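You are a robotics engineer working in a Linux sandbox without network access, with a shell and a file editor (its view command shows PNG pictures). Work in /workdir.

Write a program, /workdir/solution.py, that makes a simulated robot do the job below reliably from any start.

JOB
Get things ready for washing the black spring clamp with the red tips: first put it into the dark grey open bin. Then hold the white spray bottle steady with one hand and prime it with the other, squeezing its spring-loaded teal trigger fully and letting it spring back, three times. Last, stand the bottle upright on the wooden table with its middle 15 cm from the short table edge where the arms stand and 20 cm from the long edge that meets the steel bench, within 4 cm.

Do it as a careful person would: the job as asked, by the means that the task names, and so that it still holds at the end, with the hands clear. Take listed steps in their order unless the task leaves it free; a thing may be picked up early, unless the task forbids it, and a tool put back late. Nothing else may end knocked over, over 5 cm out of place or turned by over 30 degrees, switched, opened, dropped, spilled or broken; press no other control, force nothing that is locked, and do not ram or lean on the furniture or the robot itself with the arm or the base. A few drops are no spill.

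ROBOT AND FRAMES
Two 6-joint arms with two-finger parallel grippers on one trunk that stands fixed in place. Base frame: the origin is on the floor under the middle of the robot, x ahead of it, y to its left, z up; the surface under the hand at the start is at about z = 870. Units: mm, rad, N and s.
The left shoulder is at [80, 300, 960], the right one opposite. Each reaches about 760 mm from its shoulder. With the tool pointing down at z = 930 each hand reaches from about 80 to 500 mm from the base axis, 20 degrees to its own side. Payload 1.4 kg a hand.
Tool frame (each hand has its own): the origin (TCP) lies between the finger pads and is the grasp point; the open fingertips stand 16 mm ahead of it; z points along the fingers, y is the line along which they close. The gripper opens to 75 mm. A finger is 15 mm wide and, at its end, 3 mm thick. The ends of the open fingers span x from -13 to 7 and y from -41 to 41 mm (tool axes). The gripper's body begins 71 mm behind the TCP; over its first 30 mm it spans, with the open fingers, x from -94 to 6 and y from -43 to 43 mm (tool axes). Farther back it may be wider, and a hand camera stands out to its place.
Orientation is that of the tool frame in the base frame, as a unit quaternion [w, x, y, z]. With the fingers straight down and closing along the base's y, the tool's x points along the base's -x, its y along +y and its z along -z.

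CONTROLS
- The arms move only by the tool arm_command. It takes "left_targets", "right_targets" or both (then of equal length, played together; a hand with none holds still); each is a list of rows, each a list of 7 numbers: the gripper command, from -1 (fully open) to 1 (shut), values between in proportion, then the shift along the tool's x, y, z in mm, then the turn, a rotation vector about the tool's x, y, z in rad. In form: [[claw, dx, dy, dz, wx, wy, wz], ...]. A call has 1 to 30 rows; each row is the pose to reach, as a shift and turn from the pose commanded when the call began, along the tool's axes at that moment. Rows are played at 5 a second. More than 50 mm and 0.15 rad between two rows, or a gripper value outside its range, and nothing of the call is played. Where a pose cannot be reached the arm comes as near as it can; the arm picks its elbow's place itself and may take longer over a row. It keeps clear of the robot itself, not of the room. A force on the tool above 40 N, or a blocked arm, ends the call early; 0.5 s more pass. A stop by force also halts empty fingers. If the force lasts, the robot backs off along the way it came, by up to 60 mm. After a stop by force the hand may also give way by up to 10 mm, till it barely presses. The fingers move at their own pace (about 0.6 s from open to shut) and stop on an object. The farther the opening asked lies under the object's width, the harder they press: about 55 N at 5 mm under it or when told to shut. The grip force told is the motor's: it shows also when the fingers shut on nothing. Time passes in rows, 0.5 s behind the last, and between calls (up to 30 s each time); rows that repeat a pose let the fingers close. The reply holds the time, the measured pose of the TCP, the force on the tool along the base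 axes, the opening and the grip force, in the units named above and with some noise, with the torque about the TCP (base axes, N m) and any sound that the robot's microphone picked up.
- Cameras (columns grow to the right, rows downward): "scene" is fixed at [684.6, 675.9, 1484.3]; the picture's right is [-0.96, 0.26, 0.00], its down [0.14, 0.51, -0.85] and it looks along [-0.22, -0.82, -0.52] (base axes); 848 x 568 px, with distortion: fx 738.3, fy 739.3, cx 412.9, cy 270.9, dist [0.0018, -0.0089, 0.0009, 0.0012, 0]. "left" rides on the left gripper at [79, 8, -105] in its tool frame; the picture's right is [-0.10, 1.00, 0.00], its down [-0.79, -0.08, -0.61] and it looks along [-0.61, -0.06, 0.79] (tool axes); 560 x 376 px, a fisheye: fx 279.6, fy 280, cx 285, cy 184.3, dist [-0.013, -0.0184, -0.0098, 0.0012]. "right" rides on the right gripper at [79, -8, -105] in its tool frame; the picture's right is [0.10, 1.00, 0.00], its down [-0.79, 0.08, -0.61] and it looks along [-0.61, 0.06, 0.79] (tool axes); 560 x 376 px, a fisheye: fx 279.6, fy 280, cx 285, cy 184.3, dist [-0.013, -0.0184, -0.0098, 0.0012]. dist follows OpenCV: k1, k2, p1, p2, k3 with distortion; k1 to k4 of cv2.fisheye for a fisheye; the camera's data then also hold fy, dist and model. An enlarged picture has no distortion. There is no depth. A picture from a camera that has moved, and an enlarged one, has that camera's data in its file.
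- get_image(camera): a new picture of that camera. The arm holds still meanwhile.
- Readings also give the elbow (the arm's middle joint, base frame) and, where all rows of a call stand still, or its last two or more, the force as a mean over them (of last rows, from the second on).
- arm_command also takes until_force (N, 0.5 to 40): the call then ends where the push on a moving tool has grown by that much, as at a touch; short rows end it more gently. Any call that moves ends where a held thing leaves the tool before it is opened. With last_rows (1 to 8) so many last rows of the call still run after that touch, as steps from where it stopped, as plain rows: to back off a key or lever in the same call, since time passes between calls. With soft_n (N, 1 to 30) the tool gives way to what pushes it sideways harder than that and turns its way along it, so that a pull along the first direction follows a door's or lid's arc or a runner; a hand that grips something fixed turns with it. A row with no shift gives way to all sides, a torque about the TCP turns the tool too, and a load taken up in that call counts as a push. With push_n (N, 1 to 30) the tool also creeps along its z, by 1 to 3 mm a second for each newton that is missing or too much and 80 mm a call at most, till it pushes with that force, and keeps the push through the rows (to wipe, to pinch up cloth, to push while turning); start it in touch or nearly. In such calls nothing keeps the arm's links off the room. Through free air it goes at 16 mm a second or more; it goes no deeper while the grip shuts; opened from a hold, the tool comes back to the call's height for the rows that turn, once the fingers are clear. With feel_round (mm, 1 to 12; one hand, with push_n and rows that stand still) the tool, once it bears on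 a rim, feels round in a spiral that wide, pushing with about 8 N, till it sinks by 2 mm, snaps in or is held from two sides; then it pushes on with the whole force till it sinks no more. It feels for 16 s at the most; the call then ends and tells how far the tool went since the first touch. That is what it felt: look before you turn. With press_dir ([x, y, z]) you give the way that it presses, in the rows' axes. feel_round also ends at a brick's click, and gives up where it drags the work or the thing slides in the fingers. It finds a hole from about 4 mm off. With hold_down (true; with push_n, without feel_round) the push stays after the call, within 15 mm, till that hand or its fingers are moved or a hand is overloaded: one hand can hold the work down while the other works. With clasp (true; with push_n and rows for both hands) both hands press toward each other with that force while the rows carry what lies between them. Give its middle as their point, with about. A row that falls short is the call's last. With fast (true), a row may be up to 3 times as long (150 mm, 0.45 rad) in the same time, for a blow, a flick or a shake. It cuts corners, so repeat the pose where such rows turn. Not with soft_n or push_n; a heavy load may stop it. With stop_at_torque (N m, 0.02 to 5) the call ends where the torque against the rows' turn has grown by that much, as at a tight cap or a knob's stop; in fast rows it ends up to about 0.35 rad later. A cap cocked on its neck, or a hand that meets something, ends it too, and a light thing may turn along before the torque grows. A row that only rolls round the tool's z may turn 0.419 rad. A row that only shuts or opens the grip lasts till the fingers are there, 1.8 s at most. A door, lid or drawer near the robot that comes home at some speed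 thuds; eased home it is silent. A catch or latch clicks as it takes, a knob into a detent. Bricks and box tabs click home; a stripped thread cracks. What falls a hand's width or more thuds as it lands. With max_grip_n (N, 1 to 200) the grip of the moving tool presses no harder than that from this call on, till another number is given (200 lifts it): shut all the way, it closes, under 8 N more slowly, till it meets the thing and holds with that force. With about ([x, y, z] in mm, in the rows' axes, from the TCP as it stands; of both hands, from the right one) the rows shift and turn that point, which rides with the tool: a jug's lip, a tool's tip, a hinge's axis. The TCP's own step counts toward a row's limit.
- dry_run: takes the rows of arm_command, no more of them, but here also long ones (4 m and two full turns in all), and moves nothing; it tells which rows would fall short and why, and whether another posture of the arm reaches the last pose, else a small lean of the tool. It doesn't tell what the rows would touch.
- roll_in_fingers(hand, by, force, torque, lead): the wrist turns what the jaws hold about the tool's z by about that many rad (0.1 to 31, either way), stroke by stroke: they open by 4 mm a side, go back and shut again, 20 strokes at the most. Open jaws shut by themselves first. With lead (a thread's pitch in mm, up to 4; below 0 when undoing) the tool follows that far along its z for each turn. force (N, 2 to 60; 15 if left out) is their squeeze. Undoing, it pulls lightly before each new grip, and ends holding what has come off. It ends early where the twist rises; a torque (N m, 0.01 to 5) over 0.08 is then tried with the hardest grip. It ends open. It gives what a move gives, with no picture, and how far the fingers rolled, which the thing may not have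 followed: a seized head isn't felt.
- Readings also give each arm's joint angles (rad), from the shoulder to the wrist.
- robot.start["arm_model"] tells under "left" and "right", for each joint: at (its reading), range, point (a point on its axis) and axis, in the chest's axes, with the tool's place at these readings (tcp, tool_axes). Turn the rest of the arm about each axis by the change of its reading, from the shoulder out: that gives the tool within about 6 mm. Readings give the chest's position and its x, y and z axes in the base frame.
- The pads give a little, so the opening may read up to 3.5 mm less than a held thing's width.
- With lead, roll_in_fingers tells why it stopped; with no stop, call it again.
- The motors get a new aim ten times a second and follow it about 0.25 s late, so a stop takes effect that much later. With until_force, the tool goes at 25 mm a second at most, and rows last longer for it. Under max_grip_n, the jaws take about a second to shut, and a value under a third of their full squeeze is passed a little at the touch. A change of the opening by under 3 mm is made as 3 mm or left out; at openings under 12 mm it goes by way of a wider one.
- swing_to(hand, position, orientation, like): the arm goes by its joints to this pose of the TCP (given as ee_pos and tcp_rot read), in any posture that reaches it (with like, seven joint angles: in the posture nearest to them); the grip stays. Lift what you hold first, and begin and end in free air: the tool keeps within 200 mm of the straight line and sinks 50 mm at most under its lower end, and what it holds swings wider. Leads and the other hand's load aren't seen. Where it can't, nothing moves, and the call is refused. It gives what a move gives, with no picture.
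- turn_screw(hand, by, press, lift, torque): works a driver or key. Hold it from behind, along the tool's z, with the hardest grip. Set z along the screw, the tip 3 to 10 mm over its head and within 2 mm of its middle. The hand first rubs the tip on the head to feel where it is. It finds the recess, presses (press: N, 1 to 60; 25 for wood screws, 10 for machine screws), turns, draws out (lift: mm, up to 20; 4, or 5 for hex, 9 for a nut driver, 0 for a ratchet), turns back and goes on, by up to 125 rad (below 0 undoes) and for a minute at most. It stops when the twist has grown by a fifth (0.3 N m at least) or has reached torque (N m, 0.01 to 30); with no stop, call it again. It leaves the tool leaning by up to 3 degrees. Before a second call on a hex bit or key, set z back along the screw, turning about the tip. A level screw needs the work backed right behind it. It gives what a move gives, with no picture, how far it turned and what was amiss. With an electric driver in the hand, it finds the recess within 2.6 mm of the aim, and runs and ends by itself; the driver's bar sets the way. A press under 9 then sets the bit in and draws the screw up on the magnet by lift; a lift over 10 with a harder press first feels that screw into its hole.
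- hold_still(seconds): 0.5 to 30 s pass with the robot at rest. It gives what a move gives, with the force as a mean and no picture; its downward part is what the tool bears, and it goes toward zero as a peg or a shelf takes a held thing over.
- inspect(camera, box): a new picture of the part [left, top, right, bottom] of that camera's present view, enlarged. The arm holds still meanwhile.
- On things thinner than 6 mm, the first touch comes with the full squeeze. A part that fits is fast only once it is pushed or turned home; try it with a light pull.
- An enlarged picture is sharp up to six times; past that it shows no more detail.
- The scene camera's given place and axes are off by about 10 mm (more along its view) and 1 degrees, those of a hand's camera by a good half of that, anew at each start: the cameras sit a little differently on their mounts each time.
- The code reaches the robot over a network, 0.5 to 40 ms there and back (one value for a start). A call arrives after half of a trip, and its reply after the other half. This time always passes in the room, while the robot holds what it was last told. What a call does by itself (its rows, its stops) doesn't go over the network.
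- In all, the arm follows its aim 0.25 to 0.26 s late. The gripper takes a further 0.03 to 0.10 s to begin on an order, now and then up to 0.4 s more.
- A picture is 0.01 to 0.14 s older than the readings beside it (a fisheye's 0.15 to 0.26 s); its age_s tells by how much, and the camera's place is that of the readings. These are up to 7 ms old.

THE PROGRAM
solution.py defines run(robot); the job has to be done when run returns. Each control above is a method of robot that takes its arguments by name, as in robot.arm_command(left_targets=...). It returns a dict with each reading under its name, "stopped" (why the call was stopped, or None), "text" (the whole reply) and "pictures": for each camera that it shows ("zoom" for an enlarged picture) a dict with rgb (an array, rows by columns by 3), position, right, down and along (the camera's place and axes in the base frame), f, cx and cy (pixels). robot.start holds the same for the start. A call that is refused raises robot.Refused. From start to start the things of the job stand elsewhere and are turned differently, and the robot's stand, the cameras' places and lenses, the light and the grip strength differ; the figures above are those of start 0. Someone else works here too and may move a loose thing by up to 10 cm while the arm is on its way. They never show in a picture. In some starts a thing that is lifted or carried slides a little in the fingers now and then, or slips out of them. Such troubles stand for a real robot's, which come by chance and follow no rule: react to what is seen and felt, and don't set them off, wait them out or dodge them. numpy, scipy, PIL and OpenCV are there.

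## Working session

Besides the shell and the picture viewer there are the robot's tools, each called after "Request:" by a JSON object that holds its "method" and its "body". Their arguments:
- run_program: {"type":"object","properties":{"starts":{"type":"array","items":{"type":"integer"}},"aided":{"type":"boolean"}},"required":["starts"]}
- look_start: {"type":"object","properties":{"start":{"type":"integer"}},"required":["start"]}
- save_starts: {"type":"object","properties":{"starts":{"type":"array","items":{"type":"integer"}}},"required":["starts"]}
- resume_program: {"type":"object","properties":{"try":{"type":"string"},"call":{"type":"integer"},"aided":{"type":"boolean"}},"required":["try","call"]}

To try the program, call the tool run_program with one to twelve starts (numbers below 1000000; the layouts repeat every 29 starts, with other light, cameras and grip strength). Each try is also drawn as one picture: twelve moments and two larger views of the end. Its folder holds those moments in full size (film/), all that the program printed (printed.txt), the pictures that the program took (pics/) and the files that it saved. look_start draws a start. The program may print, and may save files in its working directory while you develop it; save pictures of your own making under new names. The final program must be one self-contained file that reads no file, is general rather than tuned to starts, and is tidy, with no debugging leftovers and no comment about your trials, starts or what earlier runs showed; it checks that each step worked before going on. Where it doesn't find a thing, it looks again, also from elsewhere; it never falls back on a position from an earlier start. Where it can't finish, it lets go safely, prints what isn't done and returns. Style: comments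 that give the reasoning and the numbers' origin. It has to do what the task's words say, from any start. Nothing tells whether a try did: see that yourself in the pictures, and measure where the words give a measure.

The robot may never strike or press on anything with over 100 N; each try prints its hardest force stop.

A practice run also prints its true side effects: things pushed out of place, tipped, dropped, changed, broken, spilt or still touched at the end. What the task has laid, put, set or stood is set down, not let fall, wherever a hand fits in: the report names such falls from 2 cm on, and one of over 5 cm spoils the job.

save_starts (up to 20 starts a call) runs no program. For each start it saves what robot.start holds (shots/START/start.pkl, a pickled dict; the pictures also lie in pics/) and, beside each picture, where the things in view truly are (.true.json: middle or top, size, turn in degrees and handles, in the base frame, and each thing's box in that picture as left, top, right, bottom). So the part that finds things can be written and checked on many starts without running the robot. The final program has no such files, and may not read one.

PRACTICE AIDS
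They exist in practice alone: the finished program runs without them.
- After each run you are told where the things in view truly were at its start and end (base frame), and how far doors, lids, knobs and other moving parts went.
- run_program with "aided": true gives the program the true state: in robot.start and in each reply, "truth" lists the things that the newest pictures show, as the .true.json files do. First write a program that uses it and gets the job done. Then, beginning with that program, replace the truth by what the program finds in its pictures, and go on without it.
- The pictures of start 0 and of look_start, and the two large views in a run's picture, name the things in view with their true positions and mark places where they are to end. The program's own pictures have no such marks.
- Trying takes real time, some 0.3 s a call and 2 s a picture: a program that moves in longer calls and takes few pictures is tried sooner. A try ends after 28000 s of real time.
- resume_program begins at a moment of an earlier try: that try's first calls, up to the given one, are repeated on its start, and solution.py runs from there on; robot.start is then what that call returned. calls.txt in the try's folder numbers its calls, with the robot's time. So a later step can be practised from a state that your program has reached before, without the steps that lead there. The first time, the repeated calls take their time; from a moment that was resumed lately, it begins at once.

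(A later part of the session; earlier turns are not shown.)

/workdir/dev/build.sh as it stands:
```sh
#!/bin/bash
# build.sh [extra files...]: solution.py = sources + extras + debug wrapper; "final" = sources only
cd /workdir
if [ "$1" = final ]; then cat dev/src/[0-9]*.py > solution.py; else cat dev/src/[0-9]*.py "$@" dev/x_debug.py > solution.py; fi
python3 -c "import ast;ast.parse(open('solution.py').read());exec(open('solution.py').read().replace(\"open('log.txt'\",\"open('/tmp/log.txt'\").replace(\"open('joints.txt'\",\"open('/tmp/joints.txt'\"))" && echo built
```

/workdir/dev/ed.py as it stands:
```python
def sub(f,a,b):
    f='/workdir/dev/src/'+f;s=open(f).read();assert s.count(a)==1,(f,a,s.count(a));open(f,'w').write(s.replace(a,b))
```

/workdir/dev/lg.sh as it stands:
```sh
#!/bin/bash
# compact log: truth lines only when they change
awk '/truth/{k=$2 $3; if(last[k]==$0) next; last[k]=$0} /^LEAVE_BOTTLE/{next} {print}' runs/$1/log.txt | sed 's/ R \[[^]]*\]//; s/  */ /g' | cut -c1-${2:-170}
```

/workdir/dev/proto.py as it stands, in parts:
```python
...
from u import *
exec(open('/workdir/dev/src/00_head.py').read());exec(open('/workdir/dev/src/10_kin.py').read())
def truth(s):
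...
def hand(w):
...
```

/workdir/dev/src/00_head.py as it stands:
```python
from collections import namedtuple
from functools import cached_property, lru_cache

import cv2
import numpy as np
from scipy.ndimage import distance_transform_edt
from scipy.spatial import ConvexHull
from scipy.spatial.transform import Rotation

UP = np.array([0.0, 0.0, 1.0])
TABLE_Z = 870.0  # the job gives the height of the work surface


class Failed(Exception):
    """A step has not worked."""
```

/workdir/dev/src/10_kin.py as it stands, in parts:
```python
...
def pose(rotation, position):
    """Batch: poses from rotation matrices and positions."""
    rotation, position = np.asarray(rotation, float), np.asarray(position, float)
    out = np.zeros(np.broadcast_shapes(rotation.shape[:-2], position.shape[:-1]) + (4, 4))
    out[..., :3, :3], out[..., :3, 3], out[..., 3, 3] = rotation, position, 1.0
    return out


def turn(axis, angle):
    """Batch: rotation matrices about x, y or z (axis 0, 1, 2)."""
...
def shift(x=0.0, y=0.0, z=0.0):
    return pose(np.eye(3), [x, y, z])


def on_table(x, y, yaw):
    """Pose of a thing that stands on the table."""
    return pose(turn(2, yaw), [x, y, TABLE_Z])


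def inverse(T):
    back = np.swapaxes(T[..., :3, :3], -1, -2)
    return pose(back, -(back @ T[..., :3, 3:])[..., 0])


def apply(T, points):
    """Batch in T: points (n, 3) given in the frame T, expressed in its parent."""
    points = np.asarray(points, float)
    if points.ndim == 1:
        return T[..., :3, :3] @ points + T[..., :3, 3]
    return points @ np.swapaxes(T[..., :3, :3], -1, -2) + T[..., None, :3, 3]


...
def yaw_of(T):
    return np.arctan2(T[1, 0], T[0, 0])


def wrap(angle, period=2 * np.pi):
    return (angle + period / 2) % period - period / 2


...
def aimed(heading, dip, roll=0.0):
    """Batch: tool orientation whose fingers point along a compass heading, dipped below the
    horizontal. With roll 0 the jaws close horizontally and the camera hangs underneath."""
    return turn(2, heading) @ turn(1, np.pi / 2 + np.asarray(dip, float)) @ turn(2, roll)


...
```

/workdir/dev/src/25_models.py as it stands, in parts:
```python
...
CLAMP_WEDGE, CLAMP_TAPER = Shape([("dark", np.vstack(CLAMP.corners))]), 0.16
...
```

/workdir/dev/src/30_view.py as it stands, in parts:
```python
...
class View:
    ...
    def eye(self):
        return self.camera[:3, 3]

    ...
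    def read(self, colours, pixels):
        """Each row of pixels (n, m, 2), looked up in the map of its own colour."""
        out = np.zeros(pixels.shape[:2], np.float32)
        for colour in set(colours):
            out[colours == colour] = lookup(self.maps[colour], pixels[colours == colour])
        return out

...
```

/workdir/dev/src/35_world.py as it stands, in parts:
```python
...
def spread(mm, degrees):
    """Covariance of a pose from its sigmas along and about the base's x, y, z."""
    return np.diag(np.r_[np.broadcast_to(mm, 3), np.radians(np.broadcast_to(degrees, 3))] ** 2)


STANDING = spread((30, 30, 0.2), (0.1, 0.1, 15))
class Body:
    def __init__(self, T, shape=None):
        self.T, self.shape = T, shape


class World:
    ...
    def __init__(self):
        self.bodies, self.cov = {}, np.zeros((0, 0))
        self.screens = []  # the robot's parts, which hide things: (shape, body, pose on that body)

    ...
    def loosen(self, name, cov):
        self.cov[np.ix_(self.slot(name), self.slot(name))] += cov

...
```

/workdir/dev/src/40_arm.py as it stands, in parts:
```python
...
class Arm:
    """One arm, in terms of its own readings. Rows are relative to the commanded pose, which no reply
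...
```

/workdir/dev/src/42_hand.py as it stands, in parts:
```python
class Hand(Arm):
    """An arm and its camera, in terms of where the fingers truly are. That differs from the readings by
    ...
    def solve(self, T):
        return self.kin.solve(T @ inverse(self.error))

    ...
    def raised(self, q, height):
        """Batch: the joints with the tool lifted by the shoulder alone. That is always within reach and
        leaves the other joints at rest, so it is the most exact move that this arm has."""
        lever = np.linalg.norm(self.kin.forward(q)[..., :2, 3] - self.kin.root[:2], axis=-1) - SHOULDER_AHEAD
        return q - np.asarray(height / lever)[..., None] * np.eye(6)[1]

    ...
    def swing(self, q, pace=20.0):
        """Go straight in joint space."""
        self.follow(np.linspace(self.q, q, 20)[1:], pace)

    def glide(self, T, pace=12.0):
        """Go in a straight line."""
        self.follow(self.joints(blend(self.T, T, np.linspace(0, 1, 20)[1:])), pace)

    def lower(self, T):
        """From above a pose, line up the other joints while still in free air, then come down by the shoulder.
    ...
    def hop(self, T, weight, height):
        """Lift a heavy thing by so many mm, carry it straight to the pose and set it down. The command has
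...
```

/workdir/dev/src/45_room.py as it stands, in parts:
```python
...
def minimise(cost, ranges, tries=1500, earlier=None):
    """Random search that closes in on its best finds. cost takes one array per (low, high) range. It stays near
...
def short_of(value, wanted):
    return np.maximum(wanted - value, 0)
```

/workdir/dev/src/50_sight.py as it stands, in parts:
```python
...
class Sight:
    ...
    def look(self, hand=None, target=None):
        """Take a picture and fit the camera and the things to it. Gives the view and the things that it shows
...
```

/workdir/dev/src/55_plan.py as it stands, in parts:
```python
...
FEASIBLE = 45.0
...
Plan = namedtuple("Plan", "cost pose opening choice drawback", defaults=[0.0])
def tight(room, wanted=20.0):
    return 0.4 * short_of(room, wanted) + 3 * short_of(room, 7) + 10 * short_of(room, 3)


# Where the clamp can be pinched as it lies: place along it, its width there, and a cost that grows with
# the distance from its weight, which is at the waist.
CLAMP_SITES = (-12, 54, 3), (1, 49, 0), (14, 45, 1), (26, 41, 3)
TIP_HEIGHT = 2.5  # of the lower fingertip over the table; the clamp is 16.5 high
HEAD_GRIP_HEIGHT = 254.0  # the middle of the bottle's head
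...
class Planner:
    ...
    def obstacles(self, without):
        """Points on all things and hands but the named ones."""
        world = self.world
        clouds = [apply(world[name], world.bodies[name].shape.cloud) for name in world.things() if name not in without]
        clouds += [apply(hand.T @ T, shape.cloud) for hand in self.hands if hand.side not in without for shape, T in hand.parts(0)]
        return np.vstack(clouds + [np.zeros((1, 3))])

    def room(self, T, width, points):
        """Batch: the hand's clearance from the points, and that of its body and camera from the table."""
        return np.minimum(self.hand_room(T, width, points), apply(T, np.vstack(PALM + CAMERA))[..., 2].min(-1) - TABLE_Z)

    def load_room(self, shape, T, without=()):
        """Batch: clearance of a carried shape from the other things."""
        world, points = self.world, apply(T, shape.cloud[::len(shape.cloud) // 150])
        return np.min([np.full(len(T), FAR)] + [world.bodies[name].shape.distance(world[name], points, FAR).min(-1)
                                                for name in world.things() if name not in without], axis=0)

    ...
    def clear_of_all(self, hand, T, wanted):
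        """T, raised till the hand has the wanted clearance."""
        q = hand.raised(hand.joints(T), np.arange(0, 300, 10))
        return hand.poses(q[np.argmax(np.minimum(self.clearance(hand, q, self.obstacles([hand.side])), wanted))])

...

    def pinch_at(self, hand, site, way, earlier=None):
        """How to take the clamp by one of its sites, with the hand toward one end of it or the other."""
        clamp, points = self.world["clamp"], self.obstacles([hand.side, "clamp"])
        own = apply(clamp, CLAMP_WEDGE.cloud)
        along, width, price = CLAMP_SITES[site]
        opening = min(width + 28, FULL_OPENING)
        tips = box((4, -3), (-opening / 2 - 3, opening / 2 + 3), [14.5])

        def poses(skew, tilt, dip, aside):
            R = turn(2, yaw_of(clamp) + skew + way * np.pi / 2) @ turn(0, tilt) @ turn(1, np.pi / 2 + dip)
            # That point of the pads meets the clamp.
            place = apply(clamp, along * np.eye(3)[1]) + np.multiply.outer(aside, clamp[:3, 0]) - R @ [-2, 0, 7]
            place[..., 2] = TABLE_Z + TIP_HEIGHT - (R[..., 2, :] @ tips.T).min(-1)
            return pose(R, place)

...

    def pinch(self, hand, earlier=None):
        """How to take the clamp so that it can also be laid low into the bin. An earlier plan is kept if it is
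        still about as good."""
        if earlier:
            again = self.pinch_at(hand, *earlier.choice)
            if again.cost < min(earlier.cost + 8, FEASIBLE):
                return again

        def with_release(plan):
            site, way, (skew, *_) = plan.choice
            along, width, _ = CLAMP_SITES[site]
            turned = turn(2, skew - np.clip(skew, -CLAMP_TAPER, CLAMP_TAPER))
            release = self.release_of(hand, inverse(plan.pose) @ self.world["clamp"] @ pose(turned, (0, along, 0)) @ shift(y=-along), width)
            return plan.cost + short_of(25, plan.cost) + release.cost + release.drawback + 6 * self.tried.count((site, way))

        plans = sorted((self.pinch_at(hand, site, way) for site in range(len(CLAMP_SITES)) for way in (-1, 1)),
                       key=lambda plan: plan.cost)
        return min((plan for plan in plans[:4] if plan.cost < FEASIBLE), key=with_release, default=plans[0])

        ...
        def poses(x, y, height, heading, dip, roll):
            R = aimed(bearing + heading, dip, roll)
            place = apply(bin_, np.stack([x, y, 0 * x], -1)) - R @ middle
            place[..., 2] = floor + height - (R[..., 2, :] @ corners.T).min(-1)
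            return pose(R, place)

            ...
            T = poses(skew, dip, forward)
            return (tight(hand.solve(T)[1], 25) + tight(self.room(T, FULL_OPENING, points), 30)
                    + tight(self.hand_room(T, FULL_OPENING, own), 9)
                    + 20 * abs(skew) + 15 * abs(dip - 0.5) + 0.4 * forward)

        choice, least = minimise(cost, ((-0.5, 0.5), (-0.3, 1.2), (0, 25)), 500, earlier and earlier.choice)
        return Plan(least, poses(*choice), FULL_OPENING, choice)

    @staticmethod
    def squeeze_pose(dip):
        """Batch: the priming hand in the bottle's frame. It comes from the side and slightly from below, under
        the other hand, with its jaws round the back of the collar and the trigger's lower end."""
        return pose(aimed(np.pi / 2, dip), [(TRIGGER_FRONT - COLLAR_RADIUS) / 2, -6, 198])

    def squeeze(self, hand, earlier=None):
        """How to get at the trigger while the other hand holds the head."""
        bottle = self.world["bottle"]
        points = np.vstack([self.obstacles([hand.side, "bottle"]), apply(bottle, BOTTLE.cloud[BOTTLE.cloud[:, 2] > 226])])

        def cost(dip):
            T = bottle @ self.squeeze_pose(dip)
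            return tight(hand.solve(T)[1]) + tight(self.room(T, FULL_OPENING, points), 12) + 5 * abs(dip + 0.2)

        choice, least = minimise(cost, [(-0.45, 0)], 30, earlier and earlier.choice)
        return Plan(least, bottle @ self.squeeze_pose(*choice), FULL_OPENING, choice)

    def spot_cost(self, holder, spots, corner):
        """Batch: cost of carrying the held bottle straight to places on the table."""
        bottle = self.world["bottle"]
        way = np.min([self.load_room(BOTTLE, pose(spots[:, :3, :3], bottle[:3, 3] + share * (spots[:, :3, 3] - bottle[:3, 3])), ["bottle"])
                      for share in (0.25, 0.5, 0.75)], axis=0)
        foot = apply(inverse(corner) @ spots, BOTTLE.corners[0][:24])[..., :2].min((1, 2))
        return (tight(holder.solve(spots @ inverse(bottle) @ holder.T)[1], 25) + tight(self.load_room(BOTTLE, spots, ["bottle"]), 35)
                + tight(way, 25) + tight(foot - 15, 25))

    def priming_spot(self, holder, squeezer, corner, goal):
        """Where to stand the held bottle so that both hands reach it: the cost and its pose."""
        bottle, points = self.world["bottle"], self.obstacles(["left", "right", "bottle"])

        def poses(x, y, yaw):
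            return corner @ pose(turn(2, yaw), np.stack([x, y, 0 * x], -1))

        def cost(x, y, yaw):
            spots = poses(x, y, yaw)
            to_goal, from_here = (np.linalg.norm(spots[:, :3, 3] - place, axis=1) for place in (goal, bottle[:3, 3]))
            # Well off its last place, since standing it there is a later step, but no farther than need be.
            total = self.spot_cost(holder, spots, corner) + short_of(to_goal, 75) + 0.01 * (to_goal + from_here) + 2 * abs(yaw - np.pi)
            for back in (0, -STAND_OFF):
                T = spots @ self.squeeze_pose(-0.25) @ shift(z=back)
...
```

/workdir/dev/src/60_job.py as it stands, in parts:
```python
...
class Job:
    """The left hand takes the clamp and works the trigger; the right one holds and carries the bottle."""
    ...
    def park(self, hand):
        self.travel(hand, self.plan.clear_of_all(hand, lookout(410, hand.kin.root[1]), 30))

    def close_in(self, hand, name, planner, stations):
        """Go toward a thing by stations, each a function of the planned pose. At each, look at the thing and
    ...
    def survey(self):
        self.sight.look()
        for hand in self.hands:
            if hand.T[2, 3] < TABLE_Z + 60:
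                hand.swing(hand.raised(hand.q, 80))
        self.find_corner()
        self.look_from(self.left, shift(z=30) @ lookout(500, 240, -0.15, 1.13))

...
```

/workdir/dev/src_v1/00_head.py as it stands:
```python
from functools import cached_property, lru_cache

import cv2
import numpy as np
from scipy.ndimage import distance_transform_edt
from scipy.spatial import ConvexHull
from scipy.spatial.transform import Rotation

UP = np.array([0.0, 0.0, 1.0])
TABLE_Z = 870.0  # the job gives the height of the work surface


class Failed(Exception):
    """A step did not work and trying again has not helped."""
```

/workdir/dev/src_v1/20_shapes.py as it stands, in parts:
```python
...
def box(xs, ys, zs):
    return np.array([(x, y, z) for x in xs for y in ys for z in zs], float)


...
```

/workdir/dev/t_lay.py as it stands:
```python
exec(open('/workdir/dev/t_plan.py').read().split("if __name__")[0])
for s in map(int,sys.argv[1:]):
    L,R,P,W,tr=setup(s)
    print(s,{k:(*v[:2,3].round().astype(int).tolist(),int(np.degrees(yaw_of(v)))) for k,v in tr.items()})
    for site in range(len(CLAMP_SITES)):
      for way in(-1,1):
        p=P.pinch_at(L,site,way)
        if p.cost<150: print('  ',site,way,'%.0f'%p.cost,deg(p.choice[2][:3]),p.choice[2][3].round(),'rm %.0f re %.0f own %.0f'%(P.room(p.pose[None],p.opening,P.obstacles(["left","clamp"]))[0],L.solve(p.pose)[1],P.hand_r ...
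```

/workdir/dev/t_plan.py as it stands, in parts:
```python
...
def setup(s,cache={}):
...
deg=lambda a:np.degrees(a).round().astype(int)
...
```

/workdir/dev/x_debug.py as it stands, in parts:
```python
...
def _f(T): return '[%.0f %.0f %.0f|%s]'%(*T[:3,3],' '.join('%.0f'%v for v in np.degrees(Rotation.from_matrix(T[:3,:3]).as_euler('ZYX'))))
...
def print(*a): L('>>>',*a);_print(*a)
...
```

```bash
cd /workdir; python3 - <<'E'
exec(open('dev/ed.py').read())
s=open('dev/src/55_plan.py').read()
a=s.index('    def pinch_at(');b=s.index('    def pinch(self')
new='''    @staticmethod
    def pinch_pose(clamp, site, way, skew, tilt, dip, aside):
        """Batch: the hand at one of the clamp's sites, pointing toward one end of it or the other."""
        along, _, opening, _ = CLAMP_SITES[site]
        R = turn(2, skew + way * np.pi / 2) @ turn(0, tilt) @ turn(1, np.pi / 2 + dip)
        place = np.stack([aside, along + 0 * aside, 0 * aside], -1) - R @ [-2, 0, 7]  # that point of the pads meets it
        place[..., 2] = TIP_HEIGHT - (R[..., 2, :] @ box((4, -3), (-opening / 2 - 3, opening / 2 + 3), [14.5]).T).min(-1)
        return clamp @ pose(R, place)

    def pinch_cost(self, hand, points, clamp, site, way, skew, tilt, dip, aside):
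        """Batch: the cost of such a pinch among the obstacles' points."""
        _, _, opening, price = CLAMP_SITES[site]
        T = self.pinch_pose(clamp, site, way, skew, tilt, dip, aside)
        q, reach = hand.solve(T)
        # Skewed jaws turn the clamp as they close. Tilted ones leave one fingertip higher on its side.
        turned = short_of(CLAMP_TAPER, abs(skew))
        total = (price + tight(reach, 15) + 3 * abs(skew) + 15 * turned + 15 * turned ** 2 + 0.3 * abs(aside)
                 + 1.2 * short_of(3, (opening - 13) * abs(tilt)))
        ok = total < 2 * FEASIBLE
        total[~ok] += 100
        if ok.any():
            above = hand.poses(hand.raised(q[ok], 25))
            total[ok] += tight(np.minimum(self.room(T[ok], opening, points), self.room(above, opening, points)))
            total[ok] += 2 * short_of(self.hand_room((inverse(clamp) @ T)[ok], opening, CLAMP_WEDGE.cloud), 7)
        return total

    def pinch_at(self, hand, site, way, earlier=None):
        """The best pinch of the clamp by one site and way."""
        clamp, points = self.world["clamp"], self.obstacles([hand.side, "clamp"])
        choice, least = minimise(partial(self.pinch_cost, hand, points, clamp, site, way), PINCH_RANGES, 1000, earlier)
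        return Plan(least, self.pinch_pose(clamp, site, way, *choice), CLAMP_SITES[site][2], (site, way, choice))

'''
open('dev/src/55_plan.py','w').write(s[:a]+new+s[b:])
sub('55_plan.py','''# Where the clamp can be pinched as it lies: place along it, its width there, and a cost that grows with
# the distance from its weight, which is at the waist.
CLAMP_SITES = (-12, 54, 3), (1, 49, 0), (14, 45, 1), (26, 41, 3)
''','''# Where the clamp can be pinched as it lies: place along it, its width there, the opening to come with, and
# a cost that grows with the distance from its weight, which is at the waist.
CLAMP_SITES = (-12, 54, 75, 3), (1, 49, 75, 0), (14, 45, 73, 1), (26, 41, 69, 3)
PINCH_RANGES = (-0.7, 0.7), (-0.4, 0.4), (0.5, 1.7), (-6, 6)  # skew, tilt, dip (rad) and offset aside
''')
sub('55_plan.py','along, width, _ = CLAMP_SITES[site]','along, width, *_ = CLAMP_SITES[site]')
sub('00_head.py','cached_property, lru_cache','cached_property, lru_cache, partial')
E
cat > dev/t_map14.py <<'E'
exec(open('/workdir/dev/t_plan.py').read().split("if __name__")[0])
L,R,P,W,tr=setup(14);pts=P.obstacles(['left','clamp'])
for yaw in map(float,sys.argv[1:]):
  print('yaw',yaw)
  for y in (270,245,220,195,170):
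    o=f'{y} '
    for x in (720,735,750,765,780):
        C=on_table(x,y,np.radians(yaw))
        if P.load_room(CLAMP_WEDGE,C[None],['clamp'])[0]<0: o+='   x';continue
        way=-1 if np.sin(np.radians(yaw))>0 else 1
        c=min(minimise(partial(P.pinch_cost,L,pts,C,3,w),PINCH_RANGES,400)[1] for w in ((way,) if abs(yaw)>20 else (1,-1)))
        o+='%4d'%min(c,999)
    print(o,flush=True)
E
export OMP_NUM_THREADS=1; (python3 dev/t_map14.py -3 15 30 > /tmp/a.txt & python3 dev/t_map14.py 45 60 80 -30 > /tmp/b.txt; wait); cat /tmp/a.txt /tmp/b.txt; python3 dev/t_lay.py 5 24 | cut -c1-100
```

```text
yaw -3.0
270    x 190 190 190 256
245    x 190 190 190 313
220   63 152 190 190 316
195   46  63 169 190 299
170    x 190 190 190 296
yaw 15.0
270    x 190 190 190 190
245    x  65  91 190 190
220    x  42  51  85 185
195   29  40 126 176 190
170  126 113 190 190 190
yaw 30.0
270    x   x  94 166 180
245    x   x  50  63 137
220    x   x  36  62 160
195   21  33  36  64 190
170  131 104  97 159 175
yaw 45.0
270    x   x  51  45 110
245    x   x   x  42  84
220    x  21  27  29  68
195   19  27  29  37  83
170  139 106  89  69  81
yaw 60.0
270    x   x   x  38  53
245    x   x   x  32  45
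220   22  17  20  21  43
195   24  36  22  30  59
170  143 123  76  61  56
yaw 80.0
270    x   x   x   x  40
245    x  22  20  25  37
220   34  25  22  19  39
195   47  56  42  40  43
170    x 132 132 126  65
yaw -30.0
270    x  83  69 130 190
245  185 190 185 155 190
220  168 174 190 190 190
195    x 158 183 190 190
170    x   x 150 190 220
5 {'clamp': (697, 165, 166), 'bin': (609, -32, 153), 'bottle': (670, -170, 180), 'table': (450, -450
   0 -1 51 [-40 -13  44] 6.0 rm 7 re 8 own 2 [-16  65  34  41 -28 -47]
   0 1 39 [39 16 37] 5.0 rm 10 re 15 own 7 [-4 63 41 35 39 54]
   1 -1 56 [-40 -22  51] 6.0 rm 8 re 15 own 2 [-14  60  41  37 -18 -51]
   1 1 36 [36 16 37] 3.0 rm 8 re 13 own 7 [-5 64 39 36 40 56]
   2 -1 69 [-40 -23  55] 6.0 rm 4 re 7 own 3 [-14  64  32  45 -13 -52]
   2 1 35 [39 14 37] -0.0 rm 7 re 13 own 7 [-6 64 40 34 38 51]
   3 1 34 [40 15 39] -0.0 rm 14 re 15 own 7 [-8 62 41 33 33 49]
24 {'clamp': (692, 261, 170), 'bin': (536, 154, 16), 'bottle': (670, -70, 180), 'table': (450, -350,
   0 -1 56 [-35 -21  57] 6.0 rm 7 re 15 own 2 [ -3  59  41  42 -11 -50]
   0 1 40 [40 16 44] 5.0 rm 12 re 15 own 7 [ 4 61 41 42 34 59]
   1 -1 42 [-32 -20  56] 6.0 rm 8 re 14 own 6 [ -5  59  41  44 -16 -54]
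   1 1 32 [38 16 43] 2.0 rm 18 re 14 own 7 [ 3 61 41 42 36 60]
   2 -1 41 [-31 -19  56] 6.0 rm 7 re 8 own 7 [ -7  63  34  50 -18 -56]
   2 1 31 [37 14 40] 0.0 rm 15 re 12 own 7 [ 3 63 39 42 39 59]
   3 -1 47 [-32 -22  60] 5.0 rm 7 re 8 own 6 [ -6  62  34  49 -12 -56]
   3 1 31 [36 13 39] -0.0 rm 12 re 13 own 7 [ 2 63 40 41 41 58]
```

```bash
cd /workdir; cat > dev/t_map14b.py <<'E'
exec(open('/workdir/dev/t_plan.py').read().split("if __name__")[0])
L,R,P,W,tr=setup(int(sys.argv[1]));pts=P.obstacles(['left','clamp'])
c0=W['clamp'][:2,3]
for y in c0[1]+np.array([50,25,0,-25,-50]):
    o=f'{y:.0f} '
    for x in c0[0]+np.array([-110,-85,-60,-30,0]):
        place=np.array([x,y,TABLE_Z+19]);bearing=np.arctan2(*(place-L.kin.root)[1::-1])
        def poses(h,d,r):
            Rr=aimed(bearing+h,d,r);return pose(Rr,place-Rr@[3,0,16])
        def cost(h,d,r):
            T=poses(h,d,r);return tight(L.solve(T)[1],15)+tight(P.room(T,0,pts))
        ch,c=minimise(cost,((-.8,.8),(.2,1.5),(-2,2)),1500)
        o+=' | %.0f: %3d %s'%(x,min(c,999),' '.join('%3d'%v for v in deg(ch)))
    print(o,flush=True)
E
export OMP_NUM_THREADS=1; python3 dev/t_map14b.py 14; python3 - <<'E'
exec(open('dev/ed.py').read())
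sub('55_plan.py','(-0.7, 0.7), (-0.4, 0.4), (0.5, 1.7), (-6, 6)','(-0.8, 0.8), (-0.14, 0.14), (0.5, 1.7), (-6, 6)')
E
python3 dev/t_lay.py 5 24 | cut -c1-100
```

```text
273  | 696:  85  41  30  37 | 721:  21  35  28  40 | 746:   4  25  28  51 | 776:   6  12  31  80 | 806:  10   9  23  89
248  | 696:   2  28  40   3 | 721:   2  25  36  13 | 746:   2  10  35  35 | 776:  12  -8  35  61 | 806:   5  -4  26  75
223  | 696:   0   8  47 -21 | 721:   1  -6  42  26 | 746:   2   2  35  16 | 776:  15 -21  34  52 | 806:   7 -22  24  55
198  | 696:   0 -17  44   6 | 721:   1 -16  39  10 | 746:   4  22  41 -66 | 776:  15 -35  25  53 | 806:   9  25  27 -96
173  | 696:   3 -25  40 -16 | 721:   3 -18  36 -47 | 746:   5 -16  31 -45 | 776:  11   9  36 -75 | 806:   7  15  30 -100
5 {'clamp': (697, 165, 166), 'bin': (609, -32, 153), 'bottle': (670, -170, 180), 'table': (450, -450
   0 -1 49 [-46  -4  38] 6.0 rm 7 re 13 own -2 [-18  64  39  34 -34 -36]
   0 1 54 [46  7 38] 6.0 rm 8 re 8 own -2 [-4 66 34 39 37 44]
   1 -1 47 [-46  -4  38] 5.0 rm 7 re 10 own -2 [-19  65  37  36 -35 -37]
   1 1 42 [46  8 38] 4.0 rm 8 re 10 own 2 [-5 65 36 37 36 43]
   2 -1 69 [-46  -7  39] 6.0 rm 2 re 14 own 2 [-20  63  40  34 -33 -40]
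   2 1 43 [46  8 38] -1.0 rm 8 re 9 own 2 [-7 66 35 37 35 42]
   3 -1 135 [-46  -7  38] 6.0 rm -2 re 15 own 2 [-21  63  41  33 -34 -41]
   3 1 50 [46  4 38] 6.0 rm 7 re 7 own -2 [-7 67 33 39 36 39]
24 {'clamp': (692, 261, 170), 'bin': (536, 154, 16), 'bottle': (670, -70, 180), 'table': (450, -350,
   0 1 45 [44  8 38] 5.0 rm 9 re 10 own 2 [ 6 65 36 43 41 52]
   1 -1 85 [-46  -8  50] 6.0 rm 2 re 6 own -2 [ -7  65  31  48 -20 -37]
   1 1 39 [46  8 39] 4.0 rm 11 re 15 own 2 [ 4 62 41 39 38 48]
   2 -1 53 [-46  -8  48] 6.0 rm 4 re 13 own 2 [ -9  61  40  42 -22 -38]
   2 1 41 [42  8 37] -1.0 rm 7 re 9 own 2 [ 3 65 36 42 41 51]
   3 -1 54 [-46  -8  49] 4.0 rm 4 re 7 own 2 [-10  64  33  47 -23 -39]
   3 1 44 [40  8 37] -2.0 rm 6 re 7 own 3 [ 2 66 33 44 42 52]
```

```bash
cd /workdir; cat > /tmp/x_exp.py <<'E'

def touch(self, hand, place, earlier=None):
    points = self.obstacles([hand.side, "clamp"])
    bearing = np.arctan2(*(place - hand.kin.root)[1::-1])
    def poses(heading, dip, roll):
        R = aimed(bearing + heading, dip, roll)
        return pose(R, place - R @ [3, 0, 16])
    def cost(heading, dip, roll):
        T = poses(heading, dip, roll)
        return tight(hand.solve(T)[1], 15) + tight(self.room(T, 0, points))
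    choice, least = minimise(cost, ((-0.6,0.6),(0.2,1.5),(-1.8,1.8)), 2000, earlier and earlier.choice)
    L(' drag',round(least),np.degrees(choice).round(),_f(poses(*choice)),hand.solve(poses(*choice))[1])
    return Plan(least, poses(*choice), 0, choice)

def run(robot):
    job=Job(robot);job.survey();hand=job.left;W=job.world
    far=W['clamp'][0,3]>780
    for along,way,N in ([(42,(-65,-35,0),2.5),(42,(-35,-10,0),4)] if far else [(42,(-60,15,0),2),(-45,(30,0,0),3)]):
        at=lambda:apply(W['clamp'],np.array([0,along,19.]))
        plan=job.close_in(hand,'clamp',lambda h,e=None:touch(job.plan,h,at(),e),(lambda T: job.plan.clear_of_all(hand, shift(z=50) @ T @ shift(z=-60), 28), lambda T: hand.above(T, 35)))
        end=touch(job.plan,hand,at()+way,plan)
        hand.lower(plan.pose)
        hand.hop(end.pose,-N,-3)
        W.loosen('clamp',STANDING)
        hand.swing(hand.raised(hand.q, 70), 12)
        job.park(hand);job.sight.look(target='clamp')
        job.plan.pinch(hand)
E
dev/build.sh /tmp/x_exp.py
```

```text
built
```

Request:
{"method": "run_program", "body": {"starts": [14,5], "aided": true}}

```text
start 14: the program ran to its end; ended at 95 s after 36 calls; force stops 0; side effects: none; picture: runs/028_start14/film.png
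truly, at the start (base frame, mm): spring clamp middle [806.0, 223.0, 879.0], turned -3.0 degrees; parts bin middle [613.0, 85.0, 910.0], turned -170.0 degrees; spray bottle middle [768.0, -20.0, 1005.0], turned 0.0 degrees; spray bottle trigger middle [731.0, -20.0, 1095.0], turned to -0.0 degrees (shut 0.0, open 20.0); work table middle [2100.0, 240.0, 435.0], turned 0.0 degrees; hold-down block middle [660.0, 288.0, 900.0], turned 10.0 degrees
truly, at the end (base frame, mm): spring clamp middle [779.0, 201.0, 879.0], turned 25.0 degrees; parts bin middle [613.0, 85.0, 910.0], turned -170.0 degrees; spray bottle middle [768.0, -20.0, 1005.0], turned 0.0 degrees; spray bottle trigger middle [731.0, -20.0, 1095.0], turned to -0.0 degrees (shut 0.0, open 20.0); work table middle [2100.0, 240.0, 435.0], turned 0.0 degrees; hold-down block middle [657.0, 280.0, 900.0], turned 18.0 degrees
truly, parts that move: spray bottle trigger turns from 0 (shut) to 20 (open) degrees: -0 at the start, -0 to -0 on the way, -0 at the end

start 5: the program ran to its end; ended at 97 s after 33 calls; force stops 0; side effects: none; picture: runs/028_start5/film.png
truly, at the start (base frame, mm): spring clamp middle [697.0, 165.0, 879.0], turned 166.0 degrees; parts bin middle [609.0, -32.0, 910.0], turned 153.0 degrees; spray bottle middle [668.0, -170.0, 1005.0], turned 0.0 degrees; spray bottle trigger middle [631.0, -170.0, 1095.0], turned to -0.0 degrees (shut 0.0, open 20.0); work table middle [2000.0, 90.0, 435.0], turned 0.0 degrees; hold-down block middle [560.0, 200.0, 900.0], turned 10.0 degrees; routing jig middle [570.0, 505.0, 895.0], turned -2.0 degrees; hold-down block middle [750.0, 285.0, 900.0], turned 170.0 degrees; wood screw middle [812.0, -285.0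, 873.0], turned 30.0 degrees; parts tub middle [795.0, 175.0, 895.0], turned 3.0 degrees; hex key middle [819.0, -386.0, 872.0], turned 0.0 degrees; hex nut middle [817.0, -250.0, 874.0], turned 0.0 degrees; hex nut middle [820.0, -320.0, 874.0], turned 20.0 degrees; wood screw middle [825.0, -410.0, 873.0], turned 4.0 degrees
truly, at the end (base frame, mm): spring clamp middle [656.0, 165.0, 879.0], turned 143.0 degrees; parts bin middle [609.0, -32.0, 910.0], turned 153.0 degrees; spray bottle middle [668.0, -170.0, 1005.0], turned 0.0 degrees; spray bottle trigger middle [631.0, -170.0, 1095.0], turned to -0.0 degrees (shut 0.0, open 20.0); work table middle [2000.0, 90.0, 435.0], turned 0.0 degrees; hold-down block middle [560.0, 200.0, 900.0], turned 10.0 degrees; routing jig middle [570.0, 505.0, 895.0], turned -2.0 degrees; hold-down block middle [750.0, 285.0, 900.0], turned 170.0 degrees; parts tub middle [795.0, 175.0, 895.0], turned 3.0 degrees; wood screw middle [812.0, -285.0, 873.0], turned 30.0 degrees; hex key middle [819.0, -386.0, 872.0], turned 0.0 degrees; hex nut middle [820.0, -320.0, 874.0], turned 20.0 degrees; hex nut middle [817.0, -250.0, 874.0], turned 0.0 degrees
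truly, parts that move: spray bottle trigger turns from 0 (shut) to 20 (open) degrees: -0 at the start, -0 to -0 on the way, -0 at the end
```

```bash
cd /workdir; dev/lg.sh 028_start14 190 | sed -n '18,$p'; dev/lg.sh 028_start5 190 | sed -n '18,$p'
```

```text
 corner [545 -308 870|-1 0 0] 0.67
 r #7 move 62 [411 -300 1030|-180 16 180] miss [ 0.9 -0.4 0.3] [ 0. -0.4 0.1] F [4. 1. 2.] w 0.0
 l #8 move 143 [498 240 1058|171 25 -180] miss [-2.3 -0. -1.8] [-0.2 0.3 -0.4] F [-6. 1. -4.] w 75.0
 look 3 left None bo? 100/14 bi 96/367 tu 99/84 bl 100/96 bl 100/40 cl 97/100 err [ 3.1 -1.6 0.5] [-1.5 -0.9 0.3] 
 drag 10 [ 6. 23. 88.] [801 257 895|93 2 113] 6.369992461546985
 l #10 move 248 [743 254 1020|93 3 109] miss [ 0.1 -0.4 1.3] [ 0.1 0. -0.1] F [0. 0. 1.] w 75.0
 l #11 grip [0] w 0.0 gf 34.9 shift [-0.4 0. -1.7] [ 0. -0.1 -0. ]
 look 4 left clamp bi 98/101 tu 95/263 bl 100/50 bl 100/61 cl 88/217 err [ 3.6 -0.9 2.4] [-0.8 -0.8 -0.7] [812 218 870|-3 0 0]
 drag 9 [ 6. 23. 90.] [800 256 895|93 0 113] 6.795286990162765
 l #13 move 106 [802 256 932|93 1 111] miss [-1. 0.4 1.2] [0.1 0.2 0.3] F [-8. 1. 1.] w 0.0
 look 5 left clamp tu 95/258 bl 64/28 bl? 50/6 cl 98/110 err [ 5.7 -4.2 0.2] [-1.3 -0.6 -0.7] [813 218 870|-3 0 0]
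 drag 7 [ 6. 23. 91.] [801 256 895|93 -1 113] 9.155058801871917
 drag 2 [ 4. 35. 23.] [739 224 900|140 49 150] 15.645439859048906
 l #15 move 19 [802 257 911|93 -0 112] miss [ 0.5 1.9 -5.2] [-0.1 0.1 0.1] F [ 1. -0. 1.] w 0.0
 l #16 move 4 [803 256 914|93 -0 112] miss [ 0.2 0.1 -1.7] [ 0. 0.1 -0.1] F [-7. 1. -0.] w 0.0
 l #17 move 8 [803 256 906|93 -1 113] miss [ 0.5 -0.2 2.1] [ 0.2 0. -0.1] F [-1. 0. 2.] w 0.0
 truth spring clamp [[779.0, 202.0, 879.0], 25.0, 0]
 r #19 hop 74 [736 225 893|142 48 152] miss [-2.8 0.7 -7.5] [-0.3 1.2 0.2] w 0.0
 l #20 move 64 [739 226 957|138 53 148] miss [-0.3 1.3 -6.6] [0. 0.6 0.1] F [ 8. -1. 1.] w 0.0
 l #21 move 345 [410 300 1030|-180 16 -180] miss [-0.5 0.2 0.2] [-0.1 -0. 0.3] F [ 3. -1. 1.] w 0.0
 look 6 scene clamp bo 93/230 bi 83/246 tu 100/129 bl 55/78 bl 98/80 cl 90/111 [786 197 870|25 0 -0]
 NEW clamp [786 197 870|25 0 -0]
 pinch 190 [776 199 887|150 61 167] (1, -1) [46. 6. 29.]
 drag 13 [ 3. 33. -8.] [756 236 900|-169 56 -168] 7.060916180927563
 l #23 move 306 [706 240 981|-168 56 -168] miss [ 0.3 1.5 -1.2] [-0. 0.3 0.2] F [-4. 1. -0.] w 0.0
 look 7 left clamp bo 67/242 bi 99/103 tu 98/216 bl 42/39 bl 99/117 cl 90/183 err [ 5. -1.1 1. ] [-1.2 -0.7 -1.1] [785 197 870|25 0 -0]
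 drag 12 [ 3. 33. -7.] [756 236 900|-170 57 -170] 6.95559001779651
 l #25 move 69 [759 235 939|-169 60 -168] miss [ 0.9 -0.7 3.9] [ 0. -0.4 -0.2] F [3. 0. 1.] w 0.0
 look 8 scene None bo 89/185 bi 100/56 tu 98/129 bl 76/67 bl 99/80 cl 89/79 
 look 9 left clamp bo 76/118 bi 94/31 tu 53/220 bl? 27/40 cl 91/177 err [ 5.3 -1.9 0.6] [-0.8 -0.3 -0.9] [786 197 870|25 -0 0]
 drag 11 [ 3. 33. -8.] [756 236 900|-168 56 -168] 8.083007003124067
 drag 3 [10. 38. 9.] [722 224 901|169 51 169] 15.204932420474506
 l #28 move 16 [757 234 923|-167 58 -168] miss [-1. -0.8 -3. ] [-0.1 0.2 -0.1] F [-8. 1. -1.] w 0.0
 l #29 move 4 [759 236 920|-167 58 -167] miss [ 0.8 -0.2 -6. ] [0.1 0.2 0.2] F [-1. -1. -1.] w 0.0
 l #30 move 5 [759 236 926|-167 58 -167] miss [ 0.4 0.2 -0.5] [-0. -0.1 -0. ] F [-8. 0. -2.] w 0.0
 l #31 move 18 [758 236 908|-167 57 -167] miss [ 0.4 -0.3 3.4] [-0.4 -0.1 -0.3] F [-3. 1. 0.] w 0.0
 truth spring clamp [[779.0, 201.0, 879.0], 25.0, 0]
 r #33 hop 39 [721 227 895|169 50 169] miss [-2. 2.4 -6.4] [0.3 0.8 0.2] w 0.0
 l #34 move 68 [723 224 963|168 56 168] miss [-1. -2. -2.6] [ 0.2 0.3 -0.4] F [-2. -0. -2.] w 0.0
 l #35 move 328 [410 300 1031|-180 16 180] miss [-0. 0.2 0.6] [ 0.2 -0.3 0.2] F [ 4. -0. 2.] w 0.0
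 look 10 scene clamp bo 91/230 bi 83/246 tu 100/127 bl 91/78 bl 99/80 cl 91/110 [786 197 870|25 -0 0]
 pinch 190 [779 200 888|146 60 164] (1, -1) [46. 8. 29.]
cpu 23
 r #7 move 74 [411 -299 1032|-180 16 -180] miss [1.4 0.9 1.7] [-0. -0.4 0.2] F [4. 0. 2.] w 0.0
 l #8 move 143 [498 239 1058|171 25 -180] miss [-1.9 -1. -2.1] [-0.1 0.3 -0.4] F [-2. 1. -1.] w 75.1
 look 3 left None bo 79/196 bi 99/323 tu 80/158 bl 99/131 bl 100/73 cl 81/140 err [-1.4 10.6 8.5] [-0.5 -4.4 -0.8] 
 NEW tub [802 189 870|3 0 -0]
 NEW block2 [754 301 870|171 0 0]
 NEW clamp [703 179 870|166 0 -0]
 drag 0 [-27. 48. 78.] [683 142 901|57 8 138] 40.91450870461564
 l #10 move 185 [652 168 994|58 8 139] miss [-0.8 -0.8 -1.4] [-0.1 0.2 0.2] F [-4. 2. 0.] w 75.1
 l #11 grip [0] w 0.0 gf 41.8 shift [ 0.9 -0.8 0.9] [ 0. -0.4 -0.6]
 look 4 left clamp bo 83/135 bi 99/164 tu 98/129 bl 97/139 cl 85/228 err [-0.9 9.6 13.7] [-0.5 -4.8 -0.9] [702 177 870|167 0 -0]
 drag 0 [-27. 48. 78.] [683 141 901|57 8 138] 18.524545808066023
 l #13 move 76 [685 142 938|57 7 136] miss [-0.1 1. 1.3] [0.1 0.4 0.1] F [-5. 2. 0.] w 0.0
 look 5 left clamp bo 81/168 bi 100/123 tu 100/97 bl 100/61 cl 91/217 err [-1.1 11.1 11.5] [-0.7 -4.4 -0.9] [702 177 870|166 0 -0]
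 drag 0 [-27. 48. 78.] [682 141 901|57 8 138] 18.811486197593354
 drag 0 [-19. 55. 44.] [624 154 903|97 25 154] 23.86660392874336
 l #15 move 4 [685 140 932|57 8 135] miss [ 0.7 -1.2 2.7] [-0.1 -0.4 -0. ] F [-2. -0. 1.] w 0.0
 l #16 move 3 [684 141 930|57 8 136] miss [0.4 0.3 0.1] [-0.1 0.1 0.1] F [-5. 2. -2.] w 0.0
 l #17 move 28 [682 142 902|57 8 138] miss [-0.2 0.5 0.5] [ 0.2 -0.3 0. ] F [-2. 1. 1.] w 0.0
 truth spring clamp [[660.0, 169.0, 879.0], 144.0, 0]
 r #18 hop 57 [626 155 906|97 24 154] miss [2. 1.3 2.2] [ 0.2 -0.3 0.3] w 0.0
 l #19 move 64 [628 155 968|95 27 148] miss [-1.1 0.8 -6.7] [0.3 1. 0.1] F [-1. 1. -3.] w 0.0
 l #20 move 270 [409 301 1032|-180 16 180] miss [-1. 1. 2.3] [ 0.1 -0.5 0. ] F [4. 0. 2.] w 0.0
 look 6 scene clamp bo 94/186 bi 95/161 tu 99/154 bl 100/81 bl 100/71 cl 89/133 [664 182 870|144 0 0]
 NEW clamp [664 182 870|144 0 0]
 pinch 14 [652 165 886|-142 52 177] (2, -1) [-13. 2. 38.]
 drag 0 [-21. 41. 8.] [681 223 902|139 48 171] 17.16840931056197
 l #22 move 243 [641 245 994|139 48 171] miss [-0.4 0.6 3. ] [-0. -0.2 0.2] F [-6. 0. -1.] w 0.0
 look 7 left clamp bo 87/214 bi 97/332 tu 97/262 bl 98/34 bl 99/75 cl 92/168 err [-3.7 15.2 10.4] [ 0.3 -5. -0.4] [663 182 870|144 0 -0]
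 drag 0 [-21. 41. 8.] [680 223 902|139 48 171] 15.66263545865911
 l #24 move 77 [684 223 939|137 51 168] miss [1.5 0.4 2.3] [-0.3 -0.2 0.1] F [-4. 2. -0.] w 0.0
 look 8 left clamp bo 81/179 bi 95/235 tu 94/268 bl 100/34 bl 91/104 cl 94/176 err [-3. 14.7 9.2] [ 0.2 -4.8 -0.8] [664 182 870|145 0 -0]
 drag 0 [-21. 41. 8.] [681 223 902|139 48 171] 16.395338707242104
 drag 0 [-21. 37. 24.] [709 223 901|115 47 151] 15.045442404327048
 l #26 move 13 [684 223 924|137 50 169] miss [ 1.3 -0.7 -3.6] [ 0.2 -0.1 -0.3] F [-4. 1. -1.] w 0.0
 l #27 move 5 [683 223 929|138 50 170] miss [ 0. -0.4 1.3] [-0.2 0.2 0.1] F [-2. -1. 0.] w 0.0
 l #28 move 23 [680 223 907|140 48 172] miss [-1.6 -0. -3.8] [0.1 0.5 0. ] F [-2. -0. 0.] w 0.0
 truth spring clamp [[656.0, 165.0, 879.0], 143.0, 0]
 r #30 hop 31 [711 222 898|114 46 151] miss [ 1.4 -0.4 -3.1] [ 0.5 -0.2 0.1] w 0.0
 l #31 move 63 [713 222 961|109 49 143] miss [-0.4 -0.2 -7.1] [ 0.1 0.6 -0. ] F [ 3. 0. -2.] w 0.0
 l #32 move 321 [409 301 1030|180 15 180] miss [-1.2 1.6 -0.5] [0.2 0.2 0. ] F [3. 1. 1.] w 0.0
 look 9 scene clamp bo 94/187 bi 96/161 tu 99/152 bl 100/81 bl 100/71 cl 79/134 [660 177 870|144 0 -0]
 pinch 11 [639 152 887|-140 51 -175] (3, -1) [-17. -3. 39.]
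cpu 34
```

```bash
cd /workdir
cat > /tmp/x_exp.py <<'E'

def run(robot):
    job=Job(robot);job.survey();hand=job.left;W=job.world
    def truth():
        r=robot.hold_still(seconds=0.5);t=[t for t in r['truth'] if t['name']=='spring clamp'][0]
        return on_table(*t['centre'][:2],np.radians(t['yaw']))
    sg=-1
    for along,roll,dip,N,ax in [(26,80,45,2,0),(26,80,45,2,0),(26,0,42,2,0),(26,0,42,2,0),(26,0,42,4,0),(26,0,42,4,0),(26,80,45,4,0),(26,80,45,4,0),(26,45,45,1.2,0),(26,45,45,1.2,0),(26,45,45,3,1),(26,45,45,3,1)]:
        def planner(h,e=None):
            place=apply(W['clamp'],np.array([0,along,19.]));R=aimed(np.arctan2(*(place-hand.kin.root)[1::-1])-.15,np.radians(dip),np.radians(roll))
            return Plan(0,pose(R,place-R@[3,0,16]),0,None)
        plan=job.close_in(hand,'clamp',planner,(lambda T: hand.above(T, 35),))
        d=W['clamp'][:3,ax];d=d*np.sign(d[0] if ax==0 else d[1])*sg*30;sg=-sg
        A=truth();hand.lower(plan.pose);t0=hand.T
        hand.hop(shift(*d)@plan.pose,-N,-3);t1=hand.T
        hand.swing(hand.raised(hand.q, 40), 12)
        B=truth();p=np.array([0,along,0.])
        L('RES',along,roll,dip,N,ax,'finger',(t1-t0)[:3,3].round(),'z0 %.0f'%(t0-plan.pose)[2,3],'point',(apply(B,p)-apply(A,p)).round()[:2],'turn %.0f'%np.degrees(wrap(yaw_of(B)-yaw_of(A))))
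        W.bodies['clamp'].T=W['clamp']@inverse(A)@B;W.loosen('clamp',spread((3,3,0),(0,0,2)))
E
dev/build.sh /tmp/x_exp.py
```

```text
built
```

Request:
{"method": "run_program", "body": {"starts": [5], "aided": true}}

```text
start 5: the program ran to its end; ended at 271 s after 120 calls; force stops 0; side effects: none; picture: runs/029_start5/film.png
truly, at the start (base frame, mm): spring clamp middle [697.0, 165.0, 879.0], turned 166.0 degrees; parts bin middle [609.0, -32.0, 910.0], turned 153.0 degrees; spray bottle middle [668.0, -170.0, 1005.0], turned 0.0 degrees; spray bottle trigger middle [631.0, -170.0, 1095.0], turned to -0.0 degrees (shut 0.0, open 20.0); work table middle [2000.0, 90.0, 435.0], turned 0.0 degrees; hold-down block middle [560.0, 200.0, 900.0], turned 10.0 degrees; routing jig middle [570.0, 505.0, 895.0], turned -2.0 degrees; hold-down block middle [750.0, 285.0, 900.0], turned 170.0 degrees; wood screw middle [812.0, -285.0, 873.0], turned 30.0 degrees; parts tub middle [795.0, 175.0, 895.0], turned 3.0 degrees; hex key middle [819.0, -386.0, 872.0], turned 0.0 degrees; hex nut middle [817.0, -250.0, 874.0], turned 0.0 degrees; hex nut middle [820.0, -320.0, 874.0], turned 20.0 degrees; wood screw middle [825.0, -410.0, 873.0], turned 4.0 degrees
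truly, at the end (base frame, mm): spring clamp middle [642.0, 119.0, 879.0], turned 154.0 degrees; parts bin middle [629.0, -49.0, 910.0], turned 141.0 degrees; spray bottle middle [669.0, -175.0, 1005.0], turned 5.0 degrees; spray bottle trigger middle [632.0, -179.0, 1095.0], turned to -0.0 degrees (shut 0.0, open 20.0); work table middle [2000.0, 90.0, 435.0], turned 0.0 degrees; hold-down block middle [570.0, 201.0, 900.0], turned 15.0 degrees; parts tub middle [795.0, 175.0, 895.0], turned 3.0 degrees; hold-down block middle [750.0, 285.0, 900.0], turned 170.0 degrees; routing jig middle [570.0, 505.0, 895.0], turned -2.0 degrees; hex nut middle [817.0, -250.0, 874.0], turned 0.0 degrees; serving board middle [958.0, -152.0, 949.0], turned -1.0 degrees; serving board middle [958.0, -151.0, 966.0], turned -1.0 degrees; serving board middle [958.0, -152.0, 931.0], turned -1.0 degrees; serving board middle [960.0, -151.0, 914.0], turned -1.0 degrees; serving board middle [958.0, -152.0, 896.0], turned -1.0 degrees; serving board middle [960.0, -153.0, 984.0], turned -1.0 degrees
truly, parts that move: spray bottle trigger turns from 0 (shut) to 20 (open) degrees: -0 at the start, -0 to -0 on the way, -0 at the end
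```

```bash
cd /workdir; grep -E "RES|STOP|Error|Failed" runs/029_start5/log.txt
```

```text
RES 26 80 45 2 0 finger [-33.  10.  -5.] z0 -0 point [-1.  0.] turn -1
RES 26 80 45 2 0 finger [29. -6.  8.] z0 2 point [-47. -49.] turn 1
RES 26 0 42 2 0 finger [-34.   7.  -6.] z0 2 point [0. 0.] turn 0
RES 26 0 42 2 0 finger [ 27. -10.   6.] z0 0 point [-2.  1.] turn -1
RES 26 0 42 4 0 finger [-34.   9.  -4.] z0 -1 point [ 1. -0.] turn 1
RES 26 0 42 4 0 finger [26. -7.  2.] z0 1 point [-5.  3.] turn -4
RES 26 80 45 4 0 finger [-46.  19. -32.] z0 31 point [0. 0.] turn 0
RES 26 80 45 4 0 finger [21. -6. -0.] z0 29 point [0. 0.] turn 0
RES 26 45 45 1.2 0 finger [-27.   6.  -0.] z0 1 point [-19.   3.] turn -12
RES 26 45 45 1.2 0 finger [ 26. -13.   2.] z0 2 point [10. -3.] turn 4
RES 26 45 45 3 1 finger [-13. -30.   1.] z0 2 point [0. 0.] turn 0
RES 26 45 45 3 1 finger [14. 27.  0.] z0 2 point [3. 1.] turn 0
```

```bash
cd /workdir; cat > /tmp/x_exp.py <<'E'

def run(robot):
    hand=Hand.__new__(Hand);Arm.__init__(hand,robot,'left');hand.error=np.eye(4);hand.load=None;hand.claw=1.0;hand.doubt=.8
    def truth():
        robot.get_image(camera='scene')
        r=robot.hold_still(seconds=0.5);t=[t for t in r['truth'] if t['name']=='spring clamp'][0]
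        return on_table(*t['centre'][:2],np.radians(t['yaw']))
    A0=truth();far=A0[0,3]>780
    T0=hand.T@shift();T0[2,3]-=11 if far else 1
    p0=apply(A0,np.array([0,42,0.]))
    hand.swing(hand.raised(hand.q,25),12)
    sg=-1
    for along,N in [(42,2.5),(42,2.5),(42,5),(42,5),(52,2.5),(52,2.5),(52,5),(52,5),(52,1.2),(52,1.2),(30,2.5),(30,2.5)]:
        A=truth();p=np.array([0,along,0.]);T=shift(*apply(A,p)-p0)@T0
        d=A[:3,0]*np.sign(A[0,0])*sg*(14 if sg<0 else 10);sg=-sg
        try:
            hand.glide(hand.above(T,20));hand.lower(T);t0=hand.T
            hand.hop(shift(*d)@T,-N,-3);t1=hand.T
            hand.swing(hand.raised(hand.q, 25), 12)
        except Failed as e: L('RES fail',e);continue
        B=truth()
        L('RES',along,N,'finger',(t1-t0)[:3,3].round(),'z0 %.0f'%(t0-T)[2,3],'point',(apply(B,p)-apply(A,p)).round()[:2],'turn %.0f'%np.degrees(wrap(yaw_of(B)-yaw_of(A))))
E
dev/build.sh /tmp/x_exp.py
```

```text
built
```

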